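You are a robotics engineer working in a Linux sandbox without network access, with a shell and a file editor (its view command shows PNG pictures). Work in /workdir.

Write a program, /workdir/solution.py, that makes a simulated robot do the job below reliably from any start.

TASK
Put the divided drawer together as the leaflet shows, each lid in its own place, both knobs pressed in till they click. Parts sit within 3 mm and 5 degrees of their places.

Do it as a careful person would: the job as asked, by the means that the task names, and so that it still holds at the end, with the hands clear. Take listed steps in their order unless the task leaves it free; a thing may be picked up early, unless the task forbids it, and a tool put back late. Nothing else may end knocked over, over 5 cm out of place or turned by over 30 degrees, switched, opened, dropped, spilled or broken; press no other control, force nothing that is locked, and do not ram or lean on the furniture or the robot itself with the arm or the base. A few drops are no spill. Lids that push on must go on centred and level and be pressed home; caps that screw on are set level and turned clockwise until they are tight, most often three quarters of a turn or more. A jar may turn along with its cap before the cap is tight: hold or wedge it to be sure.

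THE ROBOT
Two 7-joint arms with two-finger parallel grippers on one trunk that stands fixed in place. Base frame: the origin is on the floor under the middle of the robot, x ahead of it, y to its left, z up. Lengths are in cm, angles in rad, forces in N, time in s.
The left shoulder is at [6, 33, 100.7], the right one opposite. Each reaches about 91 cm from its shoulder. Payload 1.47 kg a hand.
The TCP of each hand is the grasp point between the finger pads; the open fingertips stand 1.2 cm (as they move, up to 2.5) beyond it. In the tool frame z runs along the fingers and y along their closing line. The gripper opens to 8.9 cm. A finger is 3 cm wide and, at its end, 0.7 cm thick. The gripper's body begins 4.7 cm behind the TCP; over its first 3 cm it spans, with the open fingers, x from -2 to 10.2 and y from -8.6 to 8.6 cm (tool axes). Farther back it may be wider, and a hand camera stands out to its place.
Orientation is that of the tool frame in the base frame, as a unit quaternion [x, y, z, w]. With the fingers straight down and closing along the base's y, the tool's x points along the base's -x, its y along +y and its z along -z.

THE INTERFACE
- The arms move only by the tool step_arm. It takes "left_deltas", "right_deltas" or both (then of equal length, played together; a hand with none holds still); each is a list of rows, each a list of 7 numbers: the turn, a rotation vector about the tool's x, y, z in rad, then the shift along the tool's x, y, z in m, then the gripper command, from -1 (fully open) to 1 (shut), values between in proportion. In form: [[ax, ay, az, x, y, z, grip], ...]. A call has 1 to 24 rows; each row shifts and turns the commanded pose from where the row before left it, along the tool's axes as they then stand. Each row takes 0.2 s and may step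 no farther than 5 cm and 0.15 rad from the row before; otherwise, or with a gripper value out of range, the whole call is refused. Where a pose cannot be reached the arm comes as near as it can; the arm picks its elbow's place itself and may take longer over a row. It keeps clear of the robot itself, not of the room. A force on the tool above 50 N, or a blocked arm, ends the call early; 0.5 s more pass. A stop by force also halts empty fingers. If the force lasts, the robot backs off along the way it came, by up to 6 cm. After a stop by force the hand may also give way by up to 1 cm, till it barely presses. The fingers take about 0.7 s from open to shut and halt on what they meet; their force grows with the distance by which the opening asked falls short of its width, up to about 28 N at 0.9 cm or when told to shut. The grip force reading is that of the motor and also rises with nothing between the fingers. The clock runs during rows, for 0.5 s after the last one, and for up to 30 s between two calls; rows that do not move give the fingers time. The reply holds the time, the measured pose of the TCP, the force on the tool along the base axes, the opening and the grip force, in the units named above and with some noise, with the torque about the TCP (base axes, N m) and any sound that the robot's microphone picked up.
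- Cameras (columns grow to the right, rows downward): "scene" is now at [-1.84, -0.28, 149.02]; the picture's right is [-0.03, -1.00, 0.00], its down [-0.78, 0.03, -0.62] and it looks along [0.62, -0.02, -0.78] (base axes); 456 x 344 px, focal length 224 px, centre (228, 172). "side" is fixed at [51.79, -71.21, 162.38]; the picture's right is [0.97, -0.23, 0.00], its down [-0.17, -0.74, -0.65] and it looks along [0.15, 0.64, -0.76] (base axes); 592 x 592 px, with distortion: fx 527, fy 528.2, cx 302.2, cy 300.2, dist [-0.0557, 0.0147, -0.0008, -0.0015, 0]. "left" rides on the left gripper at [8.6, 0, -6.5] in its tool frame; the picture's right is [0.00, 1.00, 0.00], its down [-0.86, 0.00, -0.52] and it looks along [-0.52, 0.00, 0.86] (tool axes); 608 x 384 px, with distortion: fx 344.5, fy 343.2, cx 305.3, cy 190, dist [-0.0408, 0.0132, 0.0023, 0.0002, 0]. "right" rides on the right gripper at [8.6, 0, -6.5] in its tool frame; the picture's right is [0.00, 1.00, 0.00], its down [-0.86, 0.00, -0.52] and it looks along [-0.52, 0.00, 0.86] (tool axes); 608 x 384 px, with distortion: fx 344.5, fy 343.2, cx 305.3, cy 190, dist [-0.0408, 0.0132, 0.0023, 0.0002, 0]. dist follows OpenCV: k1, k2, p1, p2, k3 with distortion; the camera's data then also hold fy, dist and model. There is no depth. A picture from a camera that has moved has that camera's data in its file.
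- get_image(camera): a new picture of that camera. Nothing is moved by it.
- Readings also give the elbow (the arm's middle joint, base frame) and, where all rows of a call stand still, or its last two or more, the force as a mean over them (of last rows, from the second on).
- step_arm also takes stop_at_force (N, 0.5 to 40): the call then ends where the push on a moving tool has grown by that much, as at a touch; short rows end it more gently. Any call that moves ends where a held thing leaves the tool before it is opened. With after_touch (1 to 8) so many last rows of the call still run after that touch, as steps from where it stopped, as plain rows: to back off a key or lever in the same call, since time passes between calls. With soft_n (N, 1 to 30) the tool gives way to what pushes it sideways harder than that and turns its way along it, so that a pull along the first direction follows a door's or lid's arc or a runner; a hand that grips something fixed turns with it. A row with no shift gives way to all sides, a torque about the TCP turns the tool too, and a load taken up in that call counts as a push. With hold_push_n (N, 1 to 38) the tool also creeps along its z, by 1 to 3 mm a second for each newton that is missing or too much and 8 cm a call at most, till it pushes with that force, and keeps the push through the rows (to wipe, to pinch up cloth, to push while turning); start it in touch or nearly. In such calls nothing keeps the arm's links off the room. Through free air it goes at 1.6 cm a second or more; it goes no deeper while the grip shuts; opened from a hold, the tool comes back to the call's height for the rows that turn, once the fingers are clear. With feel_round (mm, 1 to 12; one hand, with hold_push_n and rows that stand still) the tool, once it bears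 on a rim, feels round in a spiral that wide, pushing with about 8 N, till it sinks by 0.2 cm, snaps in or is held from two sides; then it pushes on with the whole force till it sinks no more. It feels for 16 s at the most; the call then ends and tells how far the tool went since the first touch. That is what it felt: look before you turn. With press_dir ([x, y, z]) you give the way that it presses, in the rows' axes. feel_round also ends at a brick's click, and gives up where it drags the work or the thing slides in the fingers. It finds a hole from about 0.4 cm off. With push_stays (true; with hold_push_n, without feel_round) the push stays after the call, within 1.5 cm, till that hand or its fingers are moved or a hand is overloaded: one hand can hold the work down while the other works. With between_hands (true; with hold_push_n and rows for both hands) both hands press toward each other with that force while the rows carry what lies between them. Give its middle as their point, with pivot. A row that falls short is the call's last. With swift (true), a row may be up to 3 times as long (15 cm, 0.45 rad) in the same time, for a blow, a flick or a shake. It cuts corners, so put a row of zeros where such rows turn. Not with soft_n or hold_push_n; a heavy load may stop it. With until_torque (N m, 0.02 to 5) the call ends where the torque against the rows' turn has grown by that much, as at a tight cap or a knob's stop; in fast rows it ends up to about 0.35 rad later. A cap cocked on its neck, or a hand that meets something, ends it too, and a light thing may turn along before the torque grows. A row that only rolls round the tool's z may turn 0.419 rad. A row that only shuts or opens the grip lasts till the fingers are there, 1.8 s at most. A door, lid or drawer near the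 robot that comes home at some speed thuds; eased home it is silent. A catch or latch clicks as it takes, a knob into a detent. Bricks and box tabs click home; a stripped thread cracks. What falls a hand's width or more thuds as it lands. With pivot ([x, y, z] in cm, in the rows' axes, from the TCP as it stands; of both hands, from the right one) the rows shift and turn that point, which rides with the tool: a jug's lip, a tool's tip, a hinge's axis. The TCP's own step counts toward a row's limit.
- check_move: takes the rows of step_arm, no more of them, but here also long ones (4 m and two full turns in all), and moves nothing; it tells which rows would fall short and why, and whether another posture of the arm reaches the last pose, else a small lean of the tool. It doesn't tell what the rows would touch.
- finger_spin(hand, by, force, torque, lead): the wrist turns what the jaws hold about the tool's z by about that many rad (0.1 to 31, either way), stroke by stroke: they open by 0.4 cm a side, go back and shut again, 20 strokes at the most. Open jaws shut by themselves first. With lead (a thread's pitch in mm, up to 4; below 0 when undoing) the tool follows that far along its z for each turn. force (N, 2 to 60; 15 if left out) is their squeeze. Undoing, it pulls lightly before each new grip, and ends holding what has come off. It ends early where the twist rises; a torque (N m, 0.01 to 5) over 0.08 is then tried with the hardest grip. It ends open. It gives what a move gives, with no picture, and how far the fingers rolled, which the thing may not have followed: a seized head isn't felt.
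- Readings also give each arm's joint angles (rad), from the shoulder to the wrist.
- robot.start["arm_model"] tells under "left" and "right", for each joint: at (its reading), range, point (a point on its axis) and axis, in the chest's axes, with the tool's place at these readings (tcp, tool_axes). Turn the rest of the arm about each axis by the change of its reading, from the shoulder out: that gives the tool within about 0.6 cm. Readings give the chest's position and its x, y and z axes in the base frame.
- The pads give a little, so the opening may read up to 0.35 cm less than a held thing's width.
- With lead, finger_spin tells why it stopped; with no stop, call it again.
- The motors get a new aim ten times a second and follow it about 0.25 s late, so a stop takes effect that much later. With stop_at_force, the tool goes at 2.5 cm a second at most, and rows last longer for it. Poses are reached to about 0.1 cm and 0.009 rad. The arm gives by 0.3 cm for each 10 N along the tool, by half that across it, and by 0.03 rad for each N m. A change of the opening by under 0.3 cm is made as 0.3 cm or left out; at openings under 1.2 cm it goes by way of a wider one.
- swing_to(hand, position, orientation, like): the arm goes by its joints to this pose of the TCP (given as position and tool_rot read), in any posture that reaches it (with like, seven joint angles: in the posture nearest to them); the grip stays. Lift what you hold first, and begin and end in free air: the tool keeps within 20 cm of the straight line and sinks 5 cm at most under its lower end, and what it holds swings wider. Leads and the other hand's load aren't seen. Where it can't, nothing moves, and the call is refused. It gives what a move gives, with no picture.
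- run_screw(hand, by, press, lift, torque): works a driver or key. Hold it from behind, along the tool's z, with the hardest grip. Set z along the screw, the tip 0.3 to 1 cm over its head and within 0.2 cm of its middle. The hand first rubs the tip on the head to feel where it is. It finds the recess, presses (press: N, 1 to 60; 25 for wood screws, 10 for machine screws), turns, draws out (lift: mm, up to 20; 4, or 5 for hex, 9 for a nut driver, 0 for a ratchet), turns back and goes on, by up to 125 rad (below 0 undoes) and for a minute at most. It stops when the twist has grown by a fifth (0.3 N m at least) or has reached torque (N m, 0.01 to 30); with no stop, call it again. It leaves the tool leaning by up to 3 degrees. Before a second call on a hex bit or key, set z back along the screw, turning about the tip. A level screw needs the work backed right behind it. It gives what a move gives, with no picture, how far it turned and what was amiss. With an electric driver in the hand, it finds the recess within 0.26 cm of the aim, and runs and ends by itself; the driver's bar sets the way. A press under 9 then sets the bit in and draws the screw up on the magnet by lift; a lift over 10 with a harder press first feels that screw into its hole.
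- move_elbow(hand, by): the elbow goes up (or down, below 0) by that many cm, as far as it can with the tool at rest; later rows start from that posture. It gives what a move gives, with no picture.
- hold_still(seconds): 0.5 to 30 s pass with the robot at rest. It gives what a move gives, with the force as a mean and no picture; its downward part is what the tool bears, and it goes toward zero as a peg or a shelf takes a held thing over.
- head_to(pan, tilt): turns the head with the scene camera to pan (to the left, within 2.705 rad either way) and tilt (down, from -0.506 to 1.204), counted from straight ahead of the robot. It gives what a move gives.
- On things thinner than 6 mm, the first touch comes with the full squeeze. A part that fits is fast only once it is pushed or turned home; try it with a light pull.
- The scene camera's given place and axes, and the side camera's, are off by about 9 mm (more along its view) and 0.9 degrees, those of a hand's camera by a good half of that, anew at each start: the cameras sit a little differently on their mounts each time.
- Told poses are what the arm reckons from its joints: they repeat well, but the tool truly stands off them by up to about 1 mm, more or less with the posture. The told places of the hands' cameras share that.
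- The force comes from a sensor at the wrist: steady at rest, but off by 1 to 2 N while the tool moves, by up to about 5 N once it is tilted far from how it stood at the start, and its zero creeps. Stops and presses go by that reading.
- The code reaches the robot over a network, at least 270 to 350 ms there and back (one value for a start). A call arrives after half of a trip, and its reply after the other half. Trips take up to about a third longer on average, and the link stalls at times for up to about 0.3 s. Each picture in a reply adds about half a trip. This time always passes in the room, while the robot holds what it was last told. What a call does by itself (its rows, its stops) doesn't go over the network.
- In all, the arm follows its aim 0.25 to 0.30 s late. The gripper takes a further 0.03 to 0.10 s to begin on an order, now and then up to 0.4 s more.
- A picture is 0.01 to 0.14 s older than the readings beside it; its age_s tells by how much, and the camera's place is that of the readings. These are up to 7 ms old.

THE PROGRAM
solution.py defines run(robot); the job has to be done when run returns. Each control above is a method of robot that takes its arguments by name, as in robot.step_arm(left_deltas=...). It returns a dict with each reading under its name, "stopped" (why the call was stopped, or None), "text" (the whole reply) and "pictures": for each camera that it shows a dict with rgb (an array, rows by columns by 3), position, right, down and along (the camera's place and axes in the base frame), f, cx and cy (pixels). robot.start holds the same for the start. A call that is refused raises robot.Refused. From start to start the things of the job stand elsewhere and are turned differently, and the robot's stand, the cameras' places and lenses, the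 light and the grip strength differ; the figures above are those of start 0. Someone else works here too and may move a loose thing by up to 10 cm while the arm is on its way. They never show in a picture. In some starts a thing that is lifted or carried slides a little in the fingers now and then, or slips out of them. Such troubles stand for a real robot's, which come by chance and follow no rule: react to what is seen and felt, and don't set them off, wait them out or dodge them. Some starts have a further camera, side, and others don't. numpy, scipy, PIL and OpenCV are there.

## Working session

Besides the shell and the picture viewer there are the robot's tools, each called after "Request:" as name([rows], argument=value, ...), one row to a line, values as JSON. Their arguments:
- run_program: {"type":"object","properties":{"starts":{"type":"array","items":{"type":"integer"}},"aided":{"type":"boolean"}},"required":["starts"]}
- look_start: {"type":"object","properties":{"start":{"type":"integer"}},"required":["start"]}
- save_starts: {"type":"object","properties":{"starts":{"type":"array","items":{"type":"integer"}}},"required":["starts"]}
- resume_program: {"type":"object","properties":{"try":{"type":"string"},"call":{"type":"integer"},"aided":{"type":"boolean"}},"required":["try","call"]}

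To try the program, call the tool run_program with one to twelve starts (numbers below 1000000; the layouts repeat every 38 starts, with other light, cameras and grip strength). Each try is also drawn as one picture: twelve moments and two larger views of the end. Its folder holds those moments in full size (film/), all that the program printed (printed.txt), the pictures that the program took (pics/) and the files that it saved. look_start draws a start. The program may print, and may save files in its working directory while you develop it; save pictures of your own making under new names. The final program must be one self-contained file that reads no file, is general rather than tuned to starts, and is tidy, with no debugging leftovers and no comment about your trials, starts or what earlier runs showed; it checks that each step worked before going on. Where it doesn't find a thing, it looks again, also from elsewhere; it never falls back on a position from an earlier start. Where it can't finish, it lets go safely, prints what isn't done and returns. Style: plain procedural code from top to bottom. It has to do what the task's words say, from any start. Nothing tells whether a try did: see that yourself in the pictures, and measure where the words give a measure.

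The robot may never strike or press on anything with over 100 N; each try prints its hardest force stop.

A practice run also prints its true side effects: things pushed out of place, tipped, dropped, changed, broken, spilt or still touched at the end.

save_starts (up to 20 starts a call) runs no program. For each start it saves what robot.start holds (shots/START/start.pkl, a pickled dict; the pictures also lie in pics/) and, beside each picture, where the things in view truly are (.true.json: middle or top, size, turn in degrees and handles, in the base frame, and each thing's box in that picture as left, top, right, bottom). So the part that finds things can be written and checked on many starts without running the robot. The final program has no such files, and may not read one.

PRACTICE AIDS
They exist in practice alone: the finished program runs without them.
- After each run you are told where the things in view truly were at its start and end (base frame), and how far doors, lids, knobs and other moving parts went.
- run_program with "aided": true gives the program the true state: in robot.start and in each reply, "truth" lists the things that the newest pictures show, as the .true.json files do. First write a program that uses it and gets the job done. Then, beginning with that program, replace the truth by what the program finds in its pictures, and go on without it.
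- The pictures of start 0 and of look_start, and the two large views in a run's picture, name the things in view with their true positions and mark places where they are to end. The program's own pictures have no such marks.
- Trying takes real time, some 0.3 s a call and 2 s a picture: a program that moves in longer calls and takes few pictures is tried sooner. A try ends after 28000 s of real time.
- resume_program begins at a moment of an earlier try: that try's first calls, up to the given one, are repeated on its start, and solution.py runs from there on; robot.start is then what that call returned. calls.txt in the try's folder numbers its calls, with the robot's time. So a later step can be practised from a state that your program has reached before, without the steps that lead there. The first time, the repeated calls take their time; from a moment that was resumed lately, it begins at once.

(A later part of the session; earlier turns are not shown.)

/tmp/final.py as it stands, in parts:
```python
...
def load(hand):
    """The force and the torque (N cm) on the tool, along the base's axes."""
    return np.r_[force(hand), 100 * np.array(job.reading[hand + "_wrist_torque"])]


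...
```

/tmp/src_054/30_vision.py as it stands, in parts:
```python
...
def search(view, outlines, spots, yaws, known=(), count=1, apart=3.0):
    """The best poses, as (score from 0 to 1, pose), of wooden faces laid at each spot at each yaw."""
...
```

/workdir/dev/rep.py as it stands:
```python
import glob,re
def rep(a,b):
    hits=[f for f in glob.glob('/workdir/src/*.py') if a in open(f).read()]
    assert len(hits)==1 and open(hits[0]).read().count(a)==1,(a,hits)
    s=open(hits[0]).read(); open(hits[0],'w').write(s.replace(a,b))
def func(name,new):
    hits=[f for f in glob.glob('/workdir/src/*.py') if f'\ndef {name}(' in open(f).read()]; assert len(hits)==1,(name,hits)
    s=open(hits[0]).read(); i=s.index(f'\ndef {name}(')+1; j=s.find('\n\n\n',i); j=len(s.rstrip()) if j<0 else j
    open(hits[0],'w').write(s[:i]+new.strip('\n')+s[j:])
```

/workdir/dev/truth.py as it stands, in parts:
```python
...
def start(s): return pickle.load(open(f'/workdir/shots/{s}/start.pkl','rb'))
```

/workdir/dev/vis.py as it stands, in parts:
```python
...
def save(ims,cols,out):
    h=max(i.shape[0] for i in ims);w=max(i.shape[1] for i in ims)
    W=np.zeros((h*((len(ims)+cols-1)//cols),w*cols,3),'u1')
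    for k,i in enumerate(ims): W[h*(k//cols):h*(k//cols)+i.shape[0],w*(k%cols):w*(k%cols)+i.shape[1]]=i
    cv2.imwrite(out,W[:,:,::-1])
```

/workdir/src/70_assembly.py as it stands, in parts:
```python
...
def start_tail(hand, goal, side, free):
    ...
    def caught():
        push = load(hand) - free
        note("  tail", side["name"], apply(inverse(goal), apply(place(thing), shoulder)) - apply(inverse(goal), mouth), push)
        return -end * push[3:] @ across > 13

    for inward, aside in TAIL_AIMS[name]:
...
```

View /workdir/v/a.png

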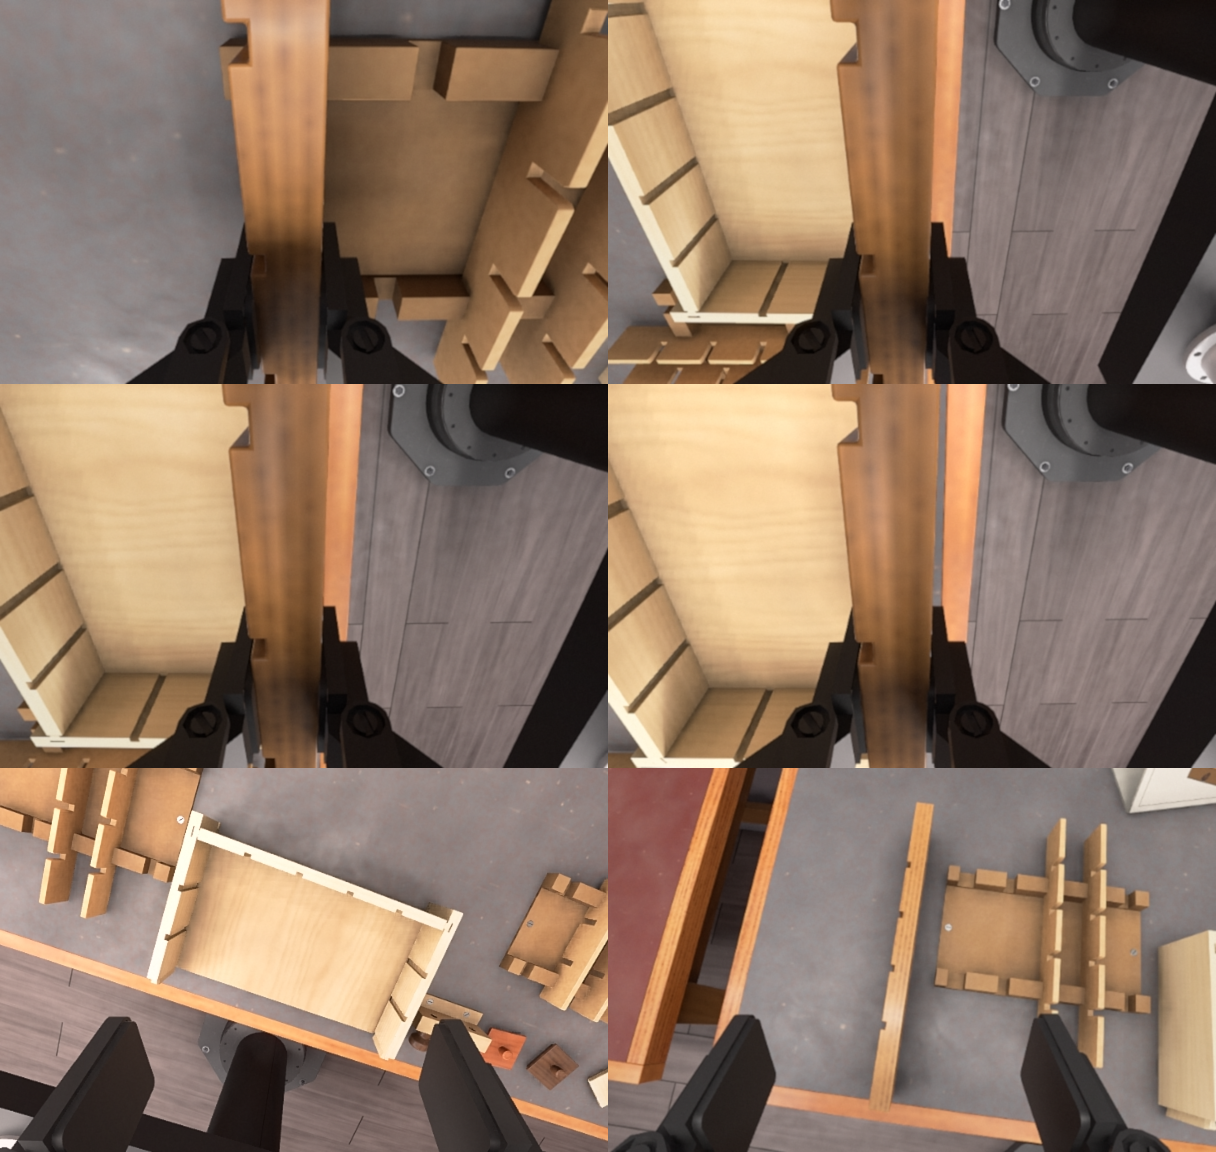

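```bash
cd /workdir; grep -H "STOP" runs/0[345]*/log.txt | grep -v "as much as was asked\|left the tool" | cut -c1-190 | tail -30; awk '$1>=56 && $1<=131 || $1>=740 {printf "%s:%.1f%s ", $1, $2-p, ($4=="step_arm"?"":"("substr($4,1,1)")")} {p=$2}' runs/054_start531/calls.txt
```

```text
runs/032_start402/log.txt:[99] STOP step_arm stopped in row 20 (left hand): the arm was blocked; the commanded pose is now the measured one
runs/032_start415/log.txt:[139] STOP step_arm stopped in row 24 (left hand): the arm was blocked; the commanded pose is now the measured one
runs/037_start418/log.txt:[69] STOP step_arm stopped in row 17 (left hand): the arm was blocked (hand on something outside); the commanded pose is now the measured one
runs/037_start418/log.txt:[84] STOP step_arm stopped in row 16 (left hand): the arm was blocked; the commanded pose is now the measured one
runs/037_start418/log.txt:[99] STOP step_arm stopped in row 9 (left hand): the arm was blocked; the commanded pose is now the measured one
runs/037_start423/log.txt:[96] STOP step_arm stopped in row 13 (left hand): the arm was blocked (hand on something outside); the commanded pose is now the measured one
runs/037_start423/log.txt:[111] STOP step_arm stopped in row 24 (left hand): the arm was blocked; the commanded pose is now the measured one
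runs/037_start426/log.txt:[161] STOP step_arm stopped in row 24 (left hand): the arm was blocked; the commanded pose is now the measured one
runs/037_start437/log.txt:[157] STOP step_arm stopped in row 17 (left hand): the arm was blocked (hand on something outside); the commanded pose is now the measured one
runs/037_start437/log.txt:[172] STOP step_arm stopped in row 24 (left hand): the arm was blocked; the commanded pose is now the measured one
runs/037_start454/log.txt:[76] STOP step_arm stopped in row 24 (left hand): the arm was blocked; the commanded pose is now the measured one
runs/040_start431/log.txt:[91] STOP step_arm stopped in row 21 (left hand): the arm was blocked; the commanded pose is now the measured one
runs/044_start456/log.txt:[69] STOP step_arm stopped in row 17 (left hand): the arm was blocked (hand on something outside); the commanded pose is now the measured one
runs/044_start456/log.txt:[84] STOP step_arm stopped in row 16 (left hand): the arm was blocked; the commanded pose is now the measured one
runs/044_start456/log.txt:[99] STOP step_arm stopped in row 9 (left hand): the arm was blocked; the commanded pose is now the measured one
runs/044_start456/log.txt:[114] STOP step_arm stopped in row 24 (left hand): the arm was blocked; the commanded pose is now the measured one
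runs/047_start469/log.txt:[118] STOP step_arm stopped in row 21 (left hand): the arm was blocked; the commanded pose is now the measured one
runs/047_start469/log.txt:[133] STOP step_arm stopped in row 24 (left hand): the arm was blocked; the commanded pose is now the measured one
runs/047_start475/log.txt:[139] STOP step_arm stopped in row 19 (left hand): the arm was blocked (hand on something outside); the commanded pose is now the measured one
runs/047_start475/log.txt:[154] STOP step_arm stopped in row 24 (left hand): the arm was blocked; the commanded pose is now the measured one
runs/047_start478/log.txt:[99] STOP step_arm stopped in row 20 (left hand): the arm was blocked; the commanded pose is now the measured one
runs/048_start494/log.txt:[68] STOP step_arm stopped in row 18 (left hand): the arm was blocked (hand on something outside); the commanded pose is now the measured one
runs/048_start494/log.txt:[83] STOP step_arm stopped in row 18 (left hand): the arm was blocked; the commanded pose is now the measured one
runs/048_start494/log.txt:[98] STOP step_arm stopped in row 9 (left hand): the arm was blocked (hand on something outside); the commanded pose is now the measured one
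runs/048_start499/log.txt:[97] STOP step_arm stopped in row 12 (left hand): the arm was blocked; the commanded pose is now the measured one
runs/048_start513/log.txt:[191] STOP step_arm stopped in row 14 (left hand): the arm was blocked (hand on something outside); the commanded pose is now the measured one
runs/048_start513/log.txt:[206] STOP step_arm stopped in row 18 (left hand): the arm was blocked; the commanded pose is now the measured one
runs/048_start513/log.txt:[221] STOP step_arm stopped in row 24 (left hand): the arm was blocked; the commanded pose is now the measured one
runs/049_start487/log.txt:[124] STOP step_arm stopped in row 24 (left hand): the arm was blocked; the commanded pose is now the measured one
runs/049_start489/log.txt:[138] STOP step_arm stopped in row 24 (left hand): the arm was blocked (hand on something outside); the commanded pose is now the measured one
56:0.4(g) 57:4.0 58:3.5 59:3.2 60:1.5 61:2.3 62:1.4 63:3.3 64:0.3(g) 65:3.5 66:4.1 67:1.9 68:5.6 69:2.7 70:1.7 71:5.2 72:1.3(s) 73:4.6 74:0.4(g) 75:3.5 76:4.1 77:1.9 78:3.4 79:1.8 80:3.3 81:0.3(g) 82:4.6 83:3.6 84:3.2 85:1.4 86:5.7 87:2.1 88:2.1 89:4.1 90:0.3(g) 91:3.9 92:4.1 93:2.1 94:3.7 95:2.1 96:3.2 97:0.4(g) 98:3.5 99:3.6 100:3.2 101:1.5 102:3.0 103:1.4 104:3.3 105:0.3(g) 106:5.4 107:1.2(s) 108:1.1 109:3.9 110:0.3(g) 111:1.7 112:1.3 113:2.4 114:1.5 115:1.3 116:0.3(g) 117:2.5 118:3.1 119:0.3(g) 120:2.3 121:0.3(g) 122:5.9 123:0.3(g) 124:3.3 125:3.9 126:1.2 127:2.3 128:1.7 129:2.6 130:0.4(g) 131:1.3 740:0.3(g) 741:2.2 742:4.3 743:1.3(s) 744:3.6 745:3.7 746:3.9 747:2.9 748:1.5 749:3.1 750:0.3(g) 751:2.3 752:2.5 753:3.6 754:5.3 755:2.9 756:1.5 757:3.1 758:0.3(g) 759:1.9 760:4.3 761:1.5(s) 762:4.1 763:3.0 764:0.3(g) 765:1.7 766:1.3 767:2.2 768:1.5 769:1.3 770:0.3(g) 771:2.1 772:3.0 773:0.4(g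) 774:1.7 775:3.8 776:0.4(g) 777:2.3 778:1.6 779:1.9 780:1.7 781:1.8 782:1.9 783:1.9 784:1.9 785:2.2 786:1.3 787:2.3 788:1.4 789:2.9 790:0.4(g) 791:2.3 792:3.3 793:3.9 794:1.2 795:1.5 796:1.3 797:1.4 798:5.9 799:1.5 800:1.2 801:2.1 802:1.3 803:4.3 804:1.8(s) 805:1.1 806:4.0 807:2.9 808:0.3(g) 809:1.8 810:1.2 811:2.3 812:1.8 813:1.3 814:0.3(g) 815:2.1 816:3.8 817:0.4(g) 818:1.8 819:3.9 820:0.3(g) 821:2.3 822:1.9 823:1.7 824:1.6 825:1.9 826:1.7 827:1.8 828:2.1 829:2.3 830:1.3 831:2.2 832:1.5 833:2.9 834:0.3(g) 835:2.3 836:3.2 837:4.0 838:1.2 839:1.5 840:1.3 841:1.4 842:5.9 843:1.5 844:1.2 845:2.1 846:1.5 847:2.2 848:4.7 849:1.6(s) 850:1.1 
```

```bash
cd /workdir; sed -n '/\[6[0-9]\]\|\[7[0-9]\]\|\[8[0-9]\]\|\[9[0-9]\]/p' runs/048_start494/log.txt | cut -c1-200 | head -24; cat > solution.py <<'EOF'
def run(robot):
    print(robot.start["text"][:900])
EOF
```

```text
[63] spot bottom 1.0 [ 79.394   4.615  74.049  -0.001  -0.003 -38.481] 1.0 262 456 456
[63] spot bottom 0.64 [ 74.79   -1.18   74.023   0.015  -0.006 -38.468] 0.42 219 265 266
[63] bottom at [ 15.854  -5.739   0.      0.      0.    -38.481] cpu 37.818
[63] stroke drag left [  7.     -3.      0.      0.      0.    -38.481]
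[66] STOP step_arm stopped in row 12 (left hand): the force on the tool changed by as much as was asked; the commanded pose now lies on the row's line, as far along as t
[68] STOP step_arm stopped in row 18 (left hand): the arm was blocked (hand on something outside); the commanded pose is now the measured one
[71] spot bottom 1.0 [ 73.026   6.264  74.055  -0.003  -0.016 -40.502] 1.0 262 304 304
[71] bottom at [  9.486  -4.09    0.      0.      0.    -40.502] cpu 39.326
[71] stroke shove left [ 14.282  -7.17    0.      0.      0.    -24.902]
[78] spot bottom 0.98 [ 77.924   3.409  74.048  -0.002  -0.001 -25.304] 1.0 262 472 472
[78] spot bottom 0.68 [ 75.403  -1.921  74.026   0.009  -0.005 -25.331] 0.48 219 253 253
[78] bottom at [ 14.384  -6.945   0.      0.      0.    -25.304] cpu 40.815
[78] stroke drag left [  7.     -1.      0.      0.      0.    -25.304]
[81] STOP step_arm stopped in row 12 (left hand): the force on the tool changed by as much as was asked; the commanded pose now lies on the row's line, as far along as t
[83] STOP step_arm stopped in row 18 (left hand): the arm was blocked; the commanded pose is now the measured one
[86] spot bottom 0.99 [ 72.964   8.326  74.051  -0.005  -0.012 -23.225] 1.0 262 335 335
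[86] bottom at [  9.424  -2.028   0.      0.      0.    -23.225] cpu 42.322
[86] stroke shove left [14.736 -3.519  0.     0.     0.    -8.129]
[93] spot bottom 1.0 [78.371  7.086 74.054 -0.003 -0.003 -7.873] 0.99 262 456 456
[93] bottom at [14.831 -3.268  0.     0.     0.    -7.873] cpu 43.629
[93] stroke drag left [11.    -3.     0.     0.     0.    -7.873]
[96] STOP step_arm stopped in row 12 (left hand): the force on the tool changed by as much as was asked; the commanded pose now lies on the row's line, as far along as t
[98] STOP step_arm stopped in row 9 (left hand): the arm was blocked (hand on something outside); the commanded pose is now the measured one
```

Request:
resume_program(try="054_start531", call=88)

```text
start 531: the program ran to its end; ended at 238 s after 0 calls; force stops 0; side effects: drawer bottom is still touched; picture: runs/055_start531/film.png
truly, at the start (base frame, cm): drawer bottom middle [57.5, 3.3, 74.5], turned -56.0 degrees; left drawer side middle [62.7, 23.5, 78.1], turned -90.0 degrees; right drawer side middle [65.7, -21.5, 78.1], turned -90.0 degrees; drawer back middle [62.0, 37.0, 77.6], turned 0.0 degrees; oak drawer front middle [62.0, 42.0, 78.1], turned 0.0 degrees; long divider middle [62.0, 32.5, 76.6], turned 0.0 degrees; long divider middle [62.0, 28.0, 76.6], turned 0.0 degrees; short divider middle [65.0, -26.0, 76.6], turned 0.0 degrees; short divider middle [65.0, -30.5, 76.6], turned 0.0 degrees; short divider middle [65.0, -35.0, 76.6], turned 0.0 degrees; short divider middle [65.0, -39.5, 76.6], turned 0.0 degrees; walnut lid middle [48.9, -32.6, 75.3], turned -111.0 degrees; maple lid middle [49.2, -42.1, 75.3], turned -127.0 degrees; cherry lid middle [49.0, -24.5, 75.3], turned -85.0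 degrees; walnut knob middle [48.1, -12.9, 76.9], turned -90.0 degrees; walnut knob middle [48.1, -18.1, 76.9], turned -90.0 degrees
truly, at the end (base frame, cm): drawer bottom middle [54.7, 4.7, 74.5], turned -79.0 degrees; left drawer side middle [62.7, 23.5, 78.1], turned -90.0 degrees; right drawer side middle [65.7, -21.5, 78.1], turned -90.0 degrees; drawer back middle [62.0, 37.0, 77.6], turned 0.0 degrees; oak drawer front middle [62.0, 42.0, 78.1], turned 0.0 degrees; long divider middle [62.0, 32.5, 76.6], turned 0.0 degrees; long divider middle [62.0, 28.0, 76.6], turned 0.0 degrees; short divider middle [65.0, -26.0, 76.6], turned 0.0 degrees; short divider middle [65.0, -30.5, 76.6], turned 0.0 degrees; short divider middle [65.0, -35.0, 76.6], turned 0.0 degrees; short divider middle [65.0, -39.5, 76.6], turned 0.0 degrees; walnut lid middle [48.9, -32.6, 75.3], turned -111.0 degrees; maple lid middle [49.2, -42.1, 75.3], turned -127.0 degrees; cherry lid middle [49.0, -24.5, 75.3], turned -85.0 degrees; walnut knob middle [48.1, -12.9, 76.9], turned -90.0 degrees; walnut knob middle [48.1, -18.1, 76.9], turned -90.0 degrees
time_s: 237.6
left_position: [53.34, 4.98, 76.43]
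left_tool_rot: [0.995, 0.0, 0.105, -0.002]
left_ft_force: [-0.7, -0.4, 2.8]
left_wrist_torque: [0.06, 0.07, 0.03]
left_gripper_width: 8.96
left_grasp_force: 0.0
left_joint angles: [0.232, 0.518, 0.319, 2.058, -0.597, 0.473, 1.018]
left_elbow: [24.0, 27.1, 123.68]
right_position: [31.99, -43.02, 106.05]
right_tool_rot: [1.0, 0.0, 0.0, 0.002]
right_ft_force: [-0.3, 0.7, -0.3]
right_wrist_torque: [-0.11, -0.04, 0.0]
right_gripper_width: 8.88
right_grasp_force: 0.1
right_joint angles: [-0.241, -0.695, -0.086, 2.367, -0.058, 1.468, -0.302]
right_elbow: [-8.41, -29.9, 126.59]
left joints allow a turn about the tool's z of: [4.363, -3.142]
chest position: [-0.01, -0.01, 100.7]
chest axes: [[1.0, 0.0, 0.0001], [0.0, 1.0, 0.0], [-0.0001, 0.0, 1.0]]
head pan, tilt: [0.002, 0.75]
stopped in row 3 (left hand): the held thing left the tool; the comman
```

```bash
cd /workdir; python3 - <<'EOF'
import glob,re,numpy as np
rows=[]
for f in glob.glob('/workdir/runs/04[0-9]*/log.txt'):
    cur=None
    for l in open(f):
        m=re.search(r'PUT (\w+) ',l)
        if m: cur=m.group(1)
        if '  tail ' in l:
            v=[float(x) for x in re.findall(r'-?\d+\.?\d*',l.split('side',1)[1])]
            if len(v)==9: rows.append((cur,f.split('/')[-2],l.split()[0],v))
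for name in ('back','front'):
    A=np.array([r[3] for r in rows if r[0]==name]); tq=np.linalg.norm(A[:,6:8],axis=1)
    print(name,len(A),'fz pct',np.percentile(A[:,5],[50,90,99,99.9,100]).round(1))
    for r in rows:
        if r[0]==name and r[3][5]>6: print('  ',r[1],r[2],r[3])
EOF
```

```text
back 599 fz pct [0.1 0.4 1.6 2.7 3. ]
front 466 fz pct [0.  0.5 3.  4.  4.2]
```

Request:
resume_program(try="054_start531", call=239)

```text
start 531: the program ran to its end; ended at 547 s after 0 calls; force stops 1, the hardest at 52 N; side effects: drawer front is still touched; picture: runs/056_start531/film.png
truly, at the start (base frame, cm): drawer bottom middle [57.5, 3.3, 74.5], turned -56.0 degrees; left drawer side middle [62.7, 23.5, 78.1], turned -90.0 degrees; right drawer side middle [65.7, -21.5, 78.1], turned -90.0 degrees; drawer back middle [62.0, 37.0, 77.6], turned 0.0 degrees; oak drawer front middle [62.0, 42.0, 78.1], turned 0.0 degrees; long divider middle [62.0, 32.5, 76.6], turned 0.0 degrees; long divider middle [62.0, 28.0, 76.6], turned 0.0 degrees; short divider middle [65.0, -26.0, 76.6], turned 0.0 degrees; short divider middle [65.0, -30.5, 76.6], turned 0.0 degrees; short divider middle [65.0, -35.0, 76.6], turned 0.0 degrees; short divider middle [65.0, -39.5, 76.6], turned 0.0 degrees; walnut lid middle [48.9, -32.6, 75.3], turned -111.0 degrees; maple lid middle [49.2, -42.1, 75.3], turned -127.0 degrees; cherry lid middle [49.0, -24.5, 75.3], turned -85.0 degrees; walnut knob middle [48.1, -12.9, 76.9], turned -90.0 degrees; walnut knob middle [48.1, -18.1, 76.9], turned -90.0 degrees
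truly, at the end (base frame, cm): drawer bottom middle [53.5, 5.4, 74.5], turned -90.0 degrees; left drawer side middle [53.9, 18.6, 77.5], turned -91.0 degrees; right drawer side middle [53.6, -8.2, 77.5], turned -90.0 degrees; drawer back middle [61.1, 5.1, 78.0], turned -91.0 degrees; oak drawer front middle [44.7, 5.3, 84.1], turned -91.0 degrees; long divider middle [62.0, 32.5, 76.6], turned 0.0 degrees; long divider middle [62.0, 28.0, 76.6], turned 0.0 degrees; short divider middle [65.0, -26.0, 76.6], turned 0.0 degrees; short divider middle [65.0, -30.5, 76.6], turned 0.0 degrees; short divider middle [65.0, -35.0, 76.6], turned 0.0 degrees; short divider middle [65.0, -39.5, 76.6], turned 0.0 degrees; walnut lid middle [48.9, -32.6, 75.3], turned -111.0 degrees; maple lid middle [49.2, -42.1, 75.3], turned -127.0 degrees; cherry lid middle [49.0, -24.5, 75.3], turned -85.0 degrees; walnut knob middle [48.1, -12.9, 76.9], turned -90.0 degrees; walnut knob middle [48.1, -18.1, 76.9], turned -90.0 degrees
time_s: 546.9
left_position: [44.55, 5.3, 86.29]
left_tool_rot: [-0.701, 0.713, -0.011, -0.003]
left_ft_force: [-2.4, -0.2, 2.4]
left_wrist_torque: [0.22, 0.04, 0.09]
left_gripper_width: 1.81
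left_grasp_force: 27.5
left_joint angles: [0.141, 0.159, 0.487, 2.196, -0.093, 0.787, -0.901]
left_elbow: [14.8, 29.3, 128.88]
right_position: [31.99, -43.03, 106.04]
right_tool_rot: [1.0, -0.001, 0.001, -0.001]
right_ft_force: [-0.4, 0.5, -0.3]
right_wrist_torque: [-0.08, -0.05, 0.0]
right_gripper_width: 8.88
right_grasp_force: 0.1
right_joint angles: [-0.255, -0.695, -0.08, 2.367, -0.049, 1.466, -0.311]
right_elbow: [-8.41, -29.7, 126.59]
left joints allow a turn about the tool's z of: [2.793, -4.014]
chest position: [-0.0, -0.01, 100.7]
chest axes: [[1.0, 0.0, 0.0001], [0.0, 1.0, 0.0], [-0.0001, 0.0, 1.0]]
head pan, tilt: [0.002, 0.75]
stops so far: 1, the hardest at 52 N
stopped in row 4 (left h
```

```bash
cd /workdir; cat > /tmp/e3.py <<'EOF'
exec(open('/workdir/dev/rep.py').read())
rep('''        return -end * push[3:] @ across > 13
''','''        return -end * push[3:] @ across > 13 or push[2] > 6
''')
EOF
python3 /tmp/e3.py; python3 dev/final.py | tail -1; python3 - <<'EOF'
import glob,json
from PIL import Image
S=Image.new('RGB',(456*3,288*4))
for i,run in enumerate(sorted(glob.glob('/workdir/runs/054_start*'))):
    pics=[p for p in sorted(glob.glob(run+'/pics/*.json'),key=lambda f:int(f.split('/')[-1].split('_')[0])) if not p.split('/')[-1].startswith('000') and 'scene' not in p]
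    best=max(pics[:30],key=lambda p:json.load(open(p))['along'][0] if json.load(open(p))['position'][2]>110 and pics.index(p)>12 else -1)
    S.paste(Image.open(best[:-4]+'png').resize((456,288)),(456*(i%3),288*(i//3)))
S.save('/workdir/v/a.png')
EOF
cat src/50_survey.py
```

```text
2536 lines; longest 120 ; over 125: 0 ; over 120: 0
# ---------------------------------------------------------------- finding things

RACKS = dict(left=(6.9, [("left side", -9.5, 0), ("long divider 1", -5, 0), ("long divider 2", -0.5, 0),
                         ("back", 4, 180), ("front", 9, 0)]),
             right=(6.05, [("right side", 9, 0)] + [(f"short divider {k + 1}", 4.5 - 4.5 * k, 0) for k in range(4)]))
RACK_FLOOR = 0.6
KNOBS = ("left knob", "right knob")
LID_COLOURS = {"walnut lid": (0.45, 0.7), "maple lid": (0.05, 1.7), "cherry lid": (1.4, 1.0)}
ON_TABLE = [1.0, 1.0, 0.03, 0.1, 0.1, 5.0]


def make_models():
    models = {"bottom": bottom_model(), "left side": side_model(-1), "right side": side_model(1),
              "back": back_model(), "front": front_model(), "lid": lid_model(), "knob": knob_model(),
              "long divider": divider_model(26.1, COLUMNS, True), "short divider": divider_model(15.7, ROWS, False),
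              "holder": holder_model(), "leaflet": leaflet_model(), "underside": lid_model(True)}
    models["lid"]["main"] = models["holder"]["main"] = 1
    return models


def model_for(name):
    return next(model for kind, model in job.models.items() if kind in name)


def add(name, T, parent=None, model=None):
    job.things[name] = body(name, model or model_for(name), T, parent)
    return job.things[name]


def riders(thing):
    return [other for other in job.things.values() if other["parent"] is thing]


def others(*things):
    return [other for other in job.things.values() if all(other is not thing for thing in things)]


def thickness(model):
    return model["high"][1] - model["low"][1]


def rack_outlines(boards):
    return [(points, tangents, inside[:1]) for points, tangents, inside in
            (face_outline(board["model"], board["T"], 7) for board in boards)]


def find_rack(hand):
    """Finds the rack on the hand's side by the tops of its boards, in a view that shows them whole."""
    half, slots = RACKS[hand]
    model = rack_model([(y, thickness(model_for(name))) for name, y, _ in slots], half)
    rack = add(hand + " rack", np.eye(4), model=model)
    boards = [add(name, shift(0, y, RACK_FLOOR) @ turn(z=yaw), rack) for name, y, yaw in slots]
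    for x, y in ((60, 32), (72, 32), (45, 32), (62, 50), (62, 15)):
        target = np.array([x, np.sign(SHOULDERS[hand][1]) * y, TABLE])
        for _ in range(3):
            rack["T"] = np.eye(4)
            spots = np.vstack([around(target, 26, TABLE + error, 0.3) for error in (-1.3, 0, 1.3)])
            found = [(view, *best) for view in look_at(hand, target, 46, lean=4)
                     for best in search(view, rack_outlines(boards), spots, np.arange(-6, 7, 1.5))]
            note("rack", hand, target, *[(f[1], tw(f[2])) for f in found])
            if not found or found[0][1] < 0.6:
                break
            view, score, rack["T"] = found[0]
            if (np.abs(rack["T"][:2, 3] - target[:2]) < [4, 10]).all() and score > 0.7:
                refine([view], boards, [(rack, [1, 1, 1, 0.5, 0.5, 2])], (5, 3))
                note("  fitted", tw(rack["T"]), [board["support"] for board in boards])
                return
            target = np.r_[rack["T"][:2, 3], TABLE]
    raise Setback(f"the {hand} rack was not found")


def find_leaflet():
    """The leaflet stands behind the racks, where the arms have to keep clear of it."""
    middle = np.mean([job.things[hand + " rack"]["T"][:3, 3] for hand in HANDS], 0)
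    model = job.models["leaflet"]
    if job.busy:
        park(job.busy)
    outline = (model["points"][::12], model["tangents"][::12], np.zeros((0, 3)))
    spots = grid(middle[0] + np.array([6, 32]), middle[1] + np.array([-22, 22]), TABLE, 0.5)
    for pan, tilt in ((0, 0.75), (0.15, 0.6), (-0.15, 0.85)):
        job.reading = job.robot.head_to(pan=pan, tilt=tilt)
        picture = job.robot.get_image(camera="scene")["pictures"]["scene"]
        view = make_view(picture, body("mount", None, np.eye(4)), tools())
        for _, T in search(view, [outline], spots, np.arange(-24, 25, 3), count=3):
            leaflet = body("leaflet", model, T)
            fit([view], [leaflet], [leaflet], [(leaflet, [1, 1, 1, 0.5, 0.5, 2])], (4, 3))
            note("leaflet", _, tw(leaflet["T"]), leaflet["support"])
            if leaflet["support"] > 0.5:
                add("leaflet", leaflet["T"])
                return
    raise Setback("the leaflet was not found")


def measure_leaflet():
    """A hand's camera places the leaflet's foot more truly than the head's."""
    leaflet = job.things["leaflet"]
    foot, model = level(leaflet["T"], TABLE), leaflet["model"]
    low = np.flatnonzero(model["points"][:, 2] < 9)[::6]
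    outline = (model["points"][low], model["tangents"][low], np.zeros((0, 3)))
    spots, yaws = around(foot[:3, 3], 5, TABLE, 0.2), heading(foot) + np.arange(-3, 3.1, 0.75)
    for view in look_at(nearer_hand(foot[:3, 3]), apply(foot, [-3, 0, 0]), 44):
        for score, T in search(view, [outline], spots, yaws):
            note("leaflet foot", score, tw(inverse(leaflet["T"]) @ T))
            if score > 0.75:
                leaflet["T"] = T


def calibrate_with(hand, views, view):
    """Adds a view of the hand's rack to those that its camera's mount is fitted to, if it agrees with them."""
    mount, rack = job.mounts[hand], job.things[hand + " rack"]
    boards, tries = riders(rack), []
    spots, yaws = around(rack["T"][:3, 3], 2.4, rack["T"][2, 3], 0.12), heading(rack["T"]) + np.arange(-1.5, 2, 1)
    for _, T in [(0, rack["T"])] + search(view, rack_outlines(boards), spots, yaws, count=4, apart=0.4):
        view["error"]["T"] = inverse(view["told"]) @ rack["T"] @ inverse(T) @ view["told"]
        fit([view], boards, boards, [(view["error"], [1.0] * 6)], (6, 4, 3))
        tries.append((np.mean([board["support"] for board in boards]), view["error"]["T"]))
    view["support"], view["error"]["T"] = max(tries, key=lambda entry: entry[0])
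    note("cal", hand, [t[0] for t in tries], tw(view["error"]["T"]))
    if view["support"] > max([0.6] + [0.82 * other["support"] for other in views]):
        views.append(view)
        rack["rest"] = shift(*rack["T"][:2, 3], TABLE) @ turn(z=heading(rack["T"]))
        free = [(mount, [0.5] * 6), (rack, [2, 2, 0.05, 0.05, 0.05, 2])]
        fit(views, boards, boards, free + [(view["error"], [0.03] * 6) for view in views], (3, 2))


def calibrate(hand):
    """Finds how the camera truly sits on the hand, from views of its rack from several sides."""
    target, views = apply(job.things[hand + " rack"]["T"], [0, 0, 3]), []
    for away, yaw, lean, aside in ((30, 0, 0, 0), (28, 75, -15, 0), (26, 0, -20, 12), (27, -75, -15, 0),
                                   (27, 10, 15, -12), (28, -10, 5, 12), (26, 45, -5, -4), (32, -20, -10, 0)):
        for view in look_at(hand, target + [0, aside, 0], away, bearing(hand, target) + yaw, lean):
            calibrate_with(hand, views, view)
        if len(views) == 6:
            break
    note("mount", hand, tw(job.mounts[hand]["T"]), tw(job.things[hand + " rack"]["T"]))
    note("  errors", np.abs([tw(view["error"]["T"]) for view in views]).max(0))
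    if len(views) < 3:
        raise Setback(f"the {hand} camera could not be calibrated")
    del job.mounts[hand]["rest"]


def surroundings(view, thing):
    """The pixels of a ring on the table round the thing, as far as they are in sight."""
    low, high = thing["model"]["low"] - 1.5, thing["model"]["high"] + 1.5
    ring = grid((low[0], high[0]), (low[1], high[1]), 0, 0.4)
    ring = ring[((ring[:, :2] < low[:2] + 0.7) | (ring[:, :2] > high[:2] - 0.7)).any(1)]
    pixels = pixels_of(view, apply(thing["T"], ring))
    return pixels[sample(1 - covered_mask(view, others(thing)), pixels) > 0.5]


def lid_colour(view, lid, mat):
    """How red and how light the lid is against the mat's pixels."""
    plate = pixels_of(view, apply(lid["T"], box((-1.8, 1.8), (-1.8, 0, 1.8), [LID_TOP])))
    red, green, _ = np.median(sample(view["rgb"], plate), 0) / np.median(sample(view["rgb"], mat), 0)
    return np.array([2.5 * (red - green), green])


def spot_things(view, kind, centre, radius, but=None):
    """Things of a kind that lie on the mat near `centre`, besides those already known; the best first."""
    model, found = model_for(kind), []
    yaws = dict(lid=np.arange(0, 90, 7.5), bottom=np.arange(-90, 90, 2.0), holder=np.arange(-6, 7, 3.0))[kind]
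    spots = around(centre, radius, TABLE, 0.25)
    for score, T in search(view, [face_outline(model)], spots, yaws, others(but), 4 if kind == "lid" else 2):
        thing = body(kind, model, T)
        if score > 0.55:
            fit([view], [thing], [thing] + others(but), [(thing, ON_TABLE)], (5, 3, 2))
            ring = surroundings(view, thing)
            mat = ring[sample(wood_mask(view), ring) < 0.5] if len(ring) else ring
            note("spot", kind, round(score, 2), tw(thing["T"]), round(thing["support"], 2), thing["seen"], len(mat), len(ring))
            bare = 0.65 if thing["support"] < 0.75 or kind == "lid" and score < 0.85 else 0.2
            if score > 0.7 and thing["support"] > 0.6 and len(mat) > bare * len(ring) + 10:
                thing["colour"] = lid_colour(view, thing, mat)
                found.append(thing)
    return found


def spot_loose(view, centre, radius):
    """Adds the bottom, the knobs' holder and the lids that the view shows and that are not yet known."""
    for kind in ("bottom", "holder"):
        if kind not in job.things:
            job.things.update({kind: thing for thing in spot_things(view, kind, centre, radius)[:1]})
    for lid in spot_things(view, "lid", centre, radius) if len(lids()) < 3 else []:
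        job.things[f"lid {len(lids())}"] = lid


def lids():
    return [thing for name, thing in job.things.items() if "lid" in name]


def name_lids():
    """Gives the three woods to the lids that match them best."""
    found = [job.things.pop(name) for name in list(job.things) if "lid" in name]
    note("colours", *[lid["colour"] for lid in found])
    best = min(itertools.permutations(found, 3), key=lambda order: sum(
        np.sum((lid["colour"] - colour) ** 2) for lid, colour in zip(order, LID_COLOURS.values())))
    for lid, name in zip(best, LID_COLOURS):
        lid["name"], job.things[name] = name, lid


def nearer_hand(point):
    return min(HANDS, key=lambda hand: np.linalg.norm(np.asarray(point) - SHOULDERS[hand]) + 20 * bool(held_by(hand)))


def table_views():
    """Looks over the table, a part at a time: yields each view and the point that it is aimed at."""
    left, right = (job.things[hand + " rack"]["T"][:3, 3] for hand in HANDS)
    middle = (left + right) / 2
    targets = [right + [-10, 0, 0], right + [2, -18, 0], right + [2, 16, 0], middle + [-2, 0, 0], middle + [-12, 8, 0],
               middle + [10, 6, 0], left + [-12, 0, 0], left + [0, 16, 0], right + [14, 0, 0]]
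    for away, yaw in ((42, 0), (34, 50)):
        for target in targets:
            hand = nearer_hand(target)
            for view in look_at(hand, target, away, yaw):
                yield view, target


def find_loose_parts():
    for view, target in table_views():
        spot_loose(view, target, 22)
        if "bottom" in job.things and "holder" in job.things and len(lids()) >= 3:
            for name, y in zip(KNOBS, (2.6, -2.6)):
                add(name, shift(-1.94, y, 2.74) @ turn(y=-6), job.things["holder"])
            return name_lids()
    raise Setback("the bottom, the knobs' holder or a lid was not found")
```

View /workdir/v/a.png

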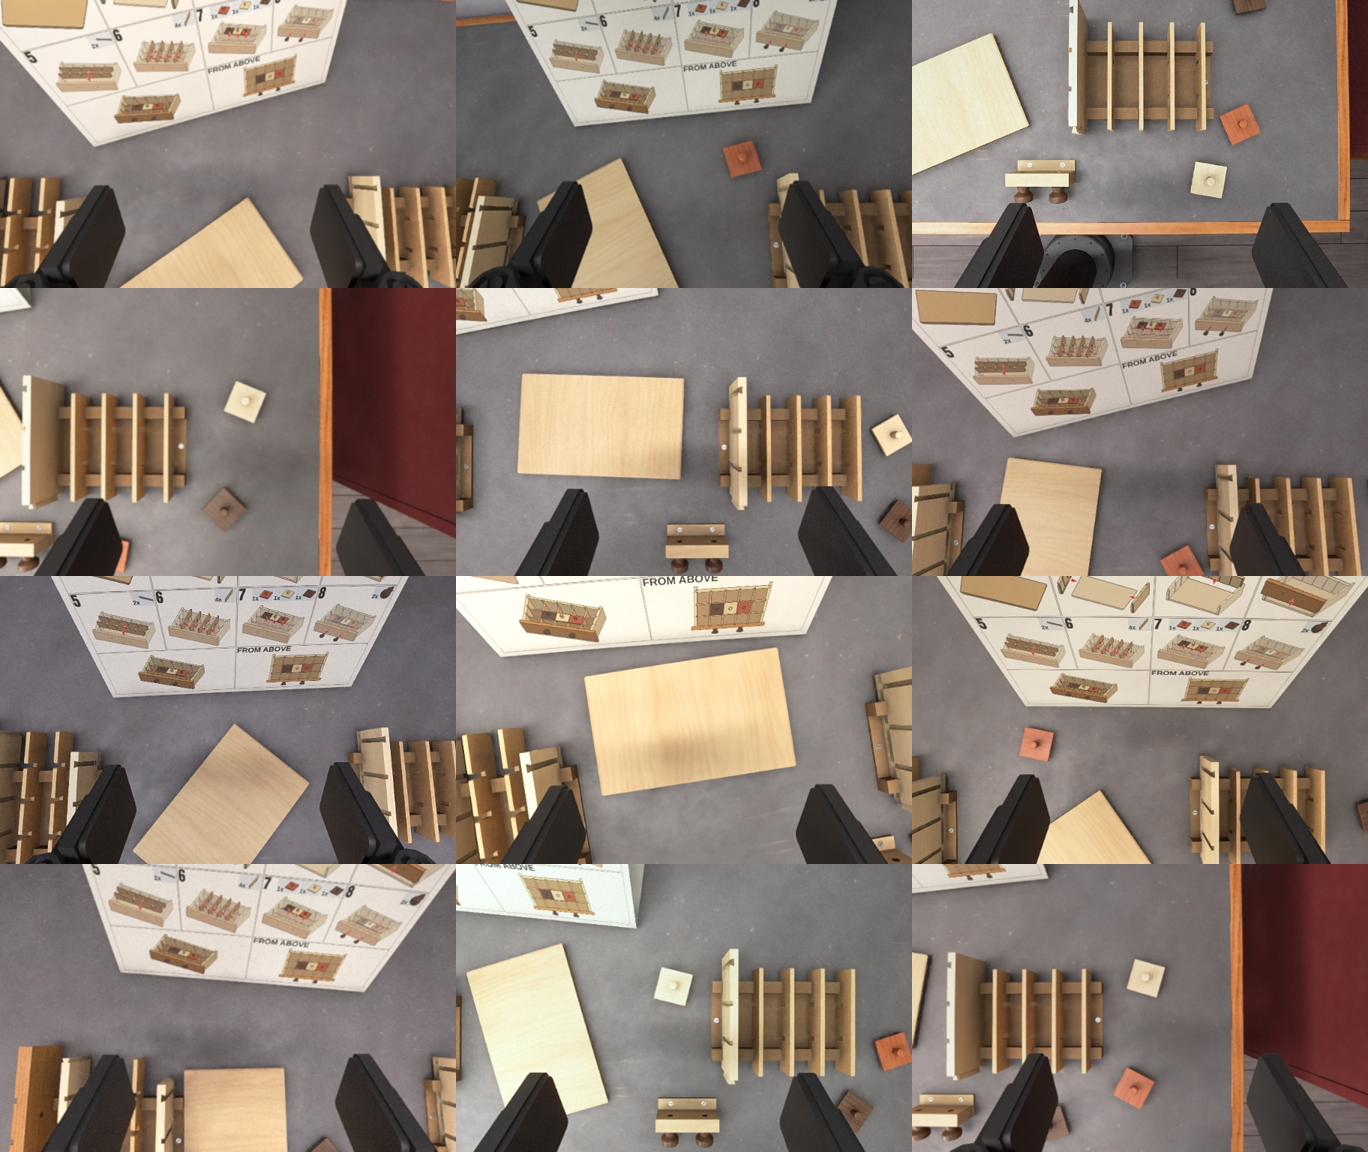

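```bash
cd /workdir; grep -c "push\[2\] > 6" solution.py; rm -rf /tmp/src_057; cp -r src /tmp/src_057; cp solution.py /tmp/final_057.py; df -h /workdir | tail -1
```

```text
1
/dev/vda        252G   12G   70G  15% /
```

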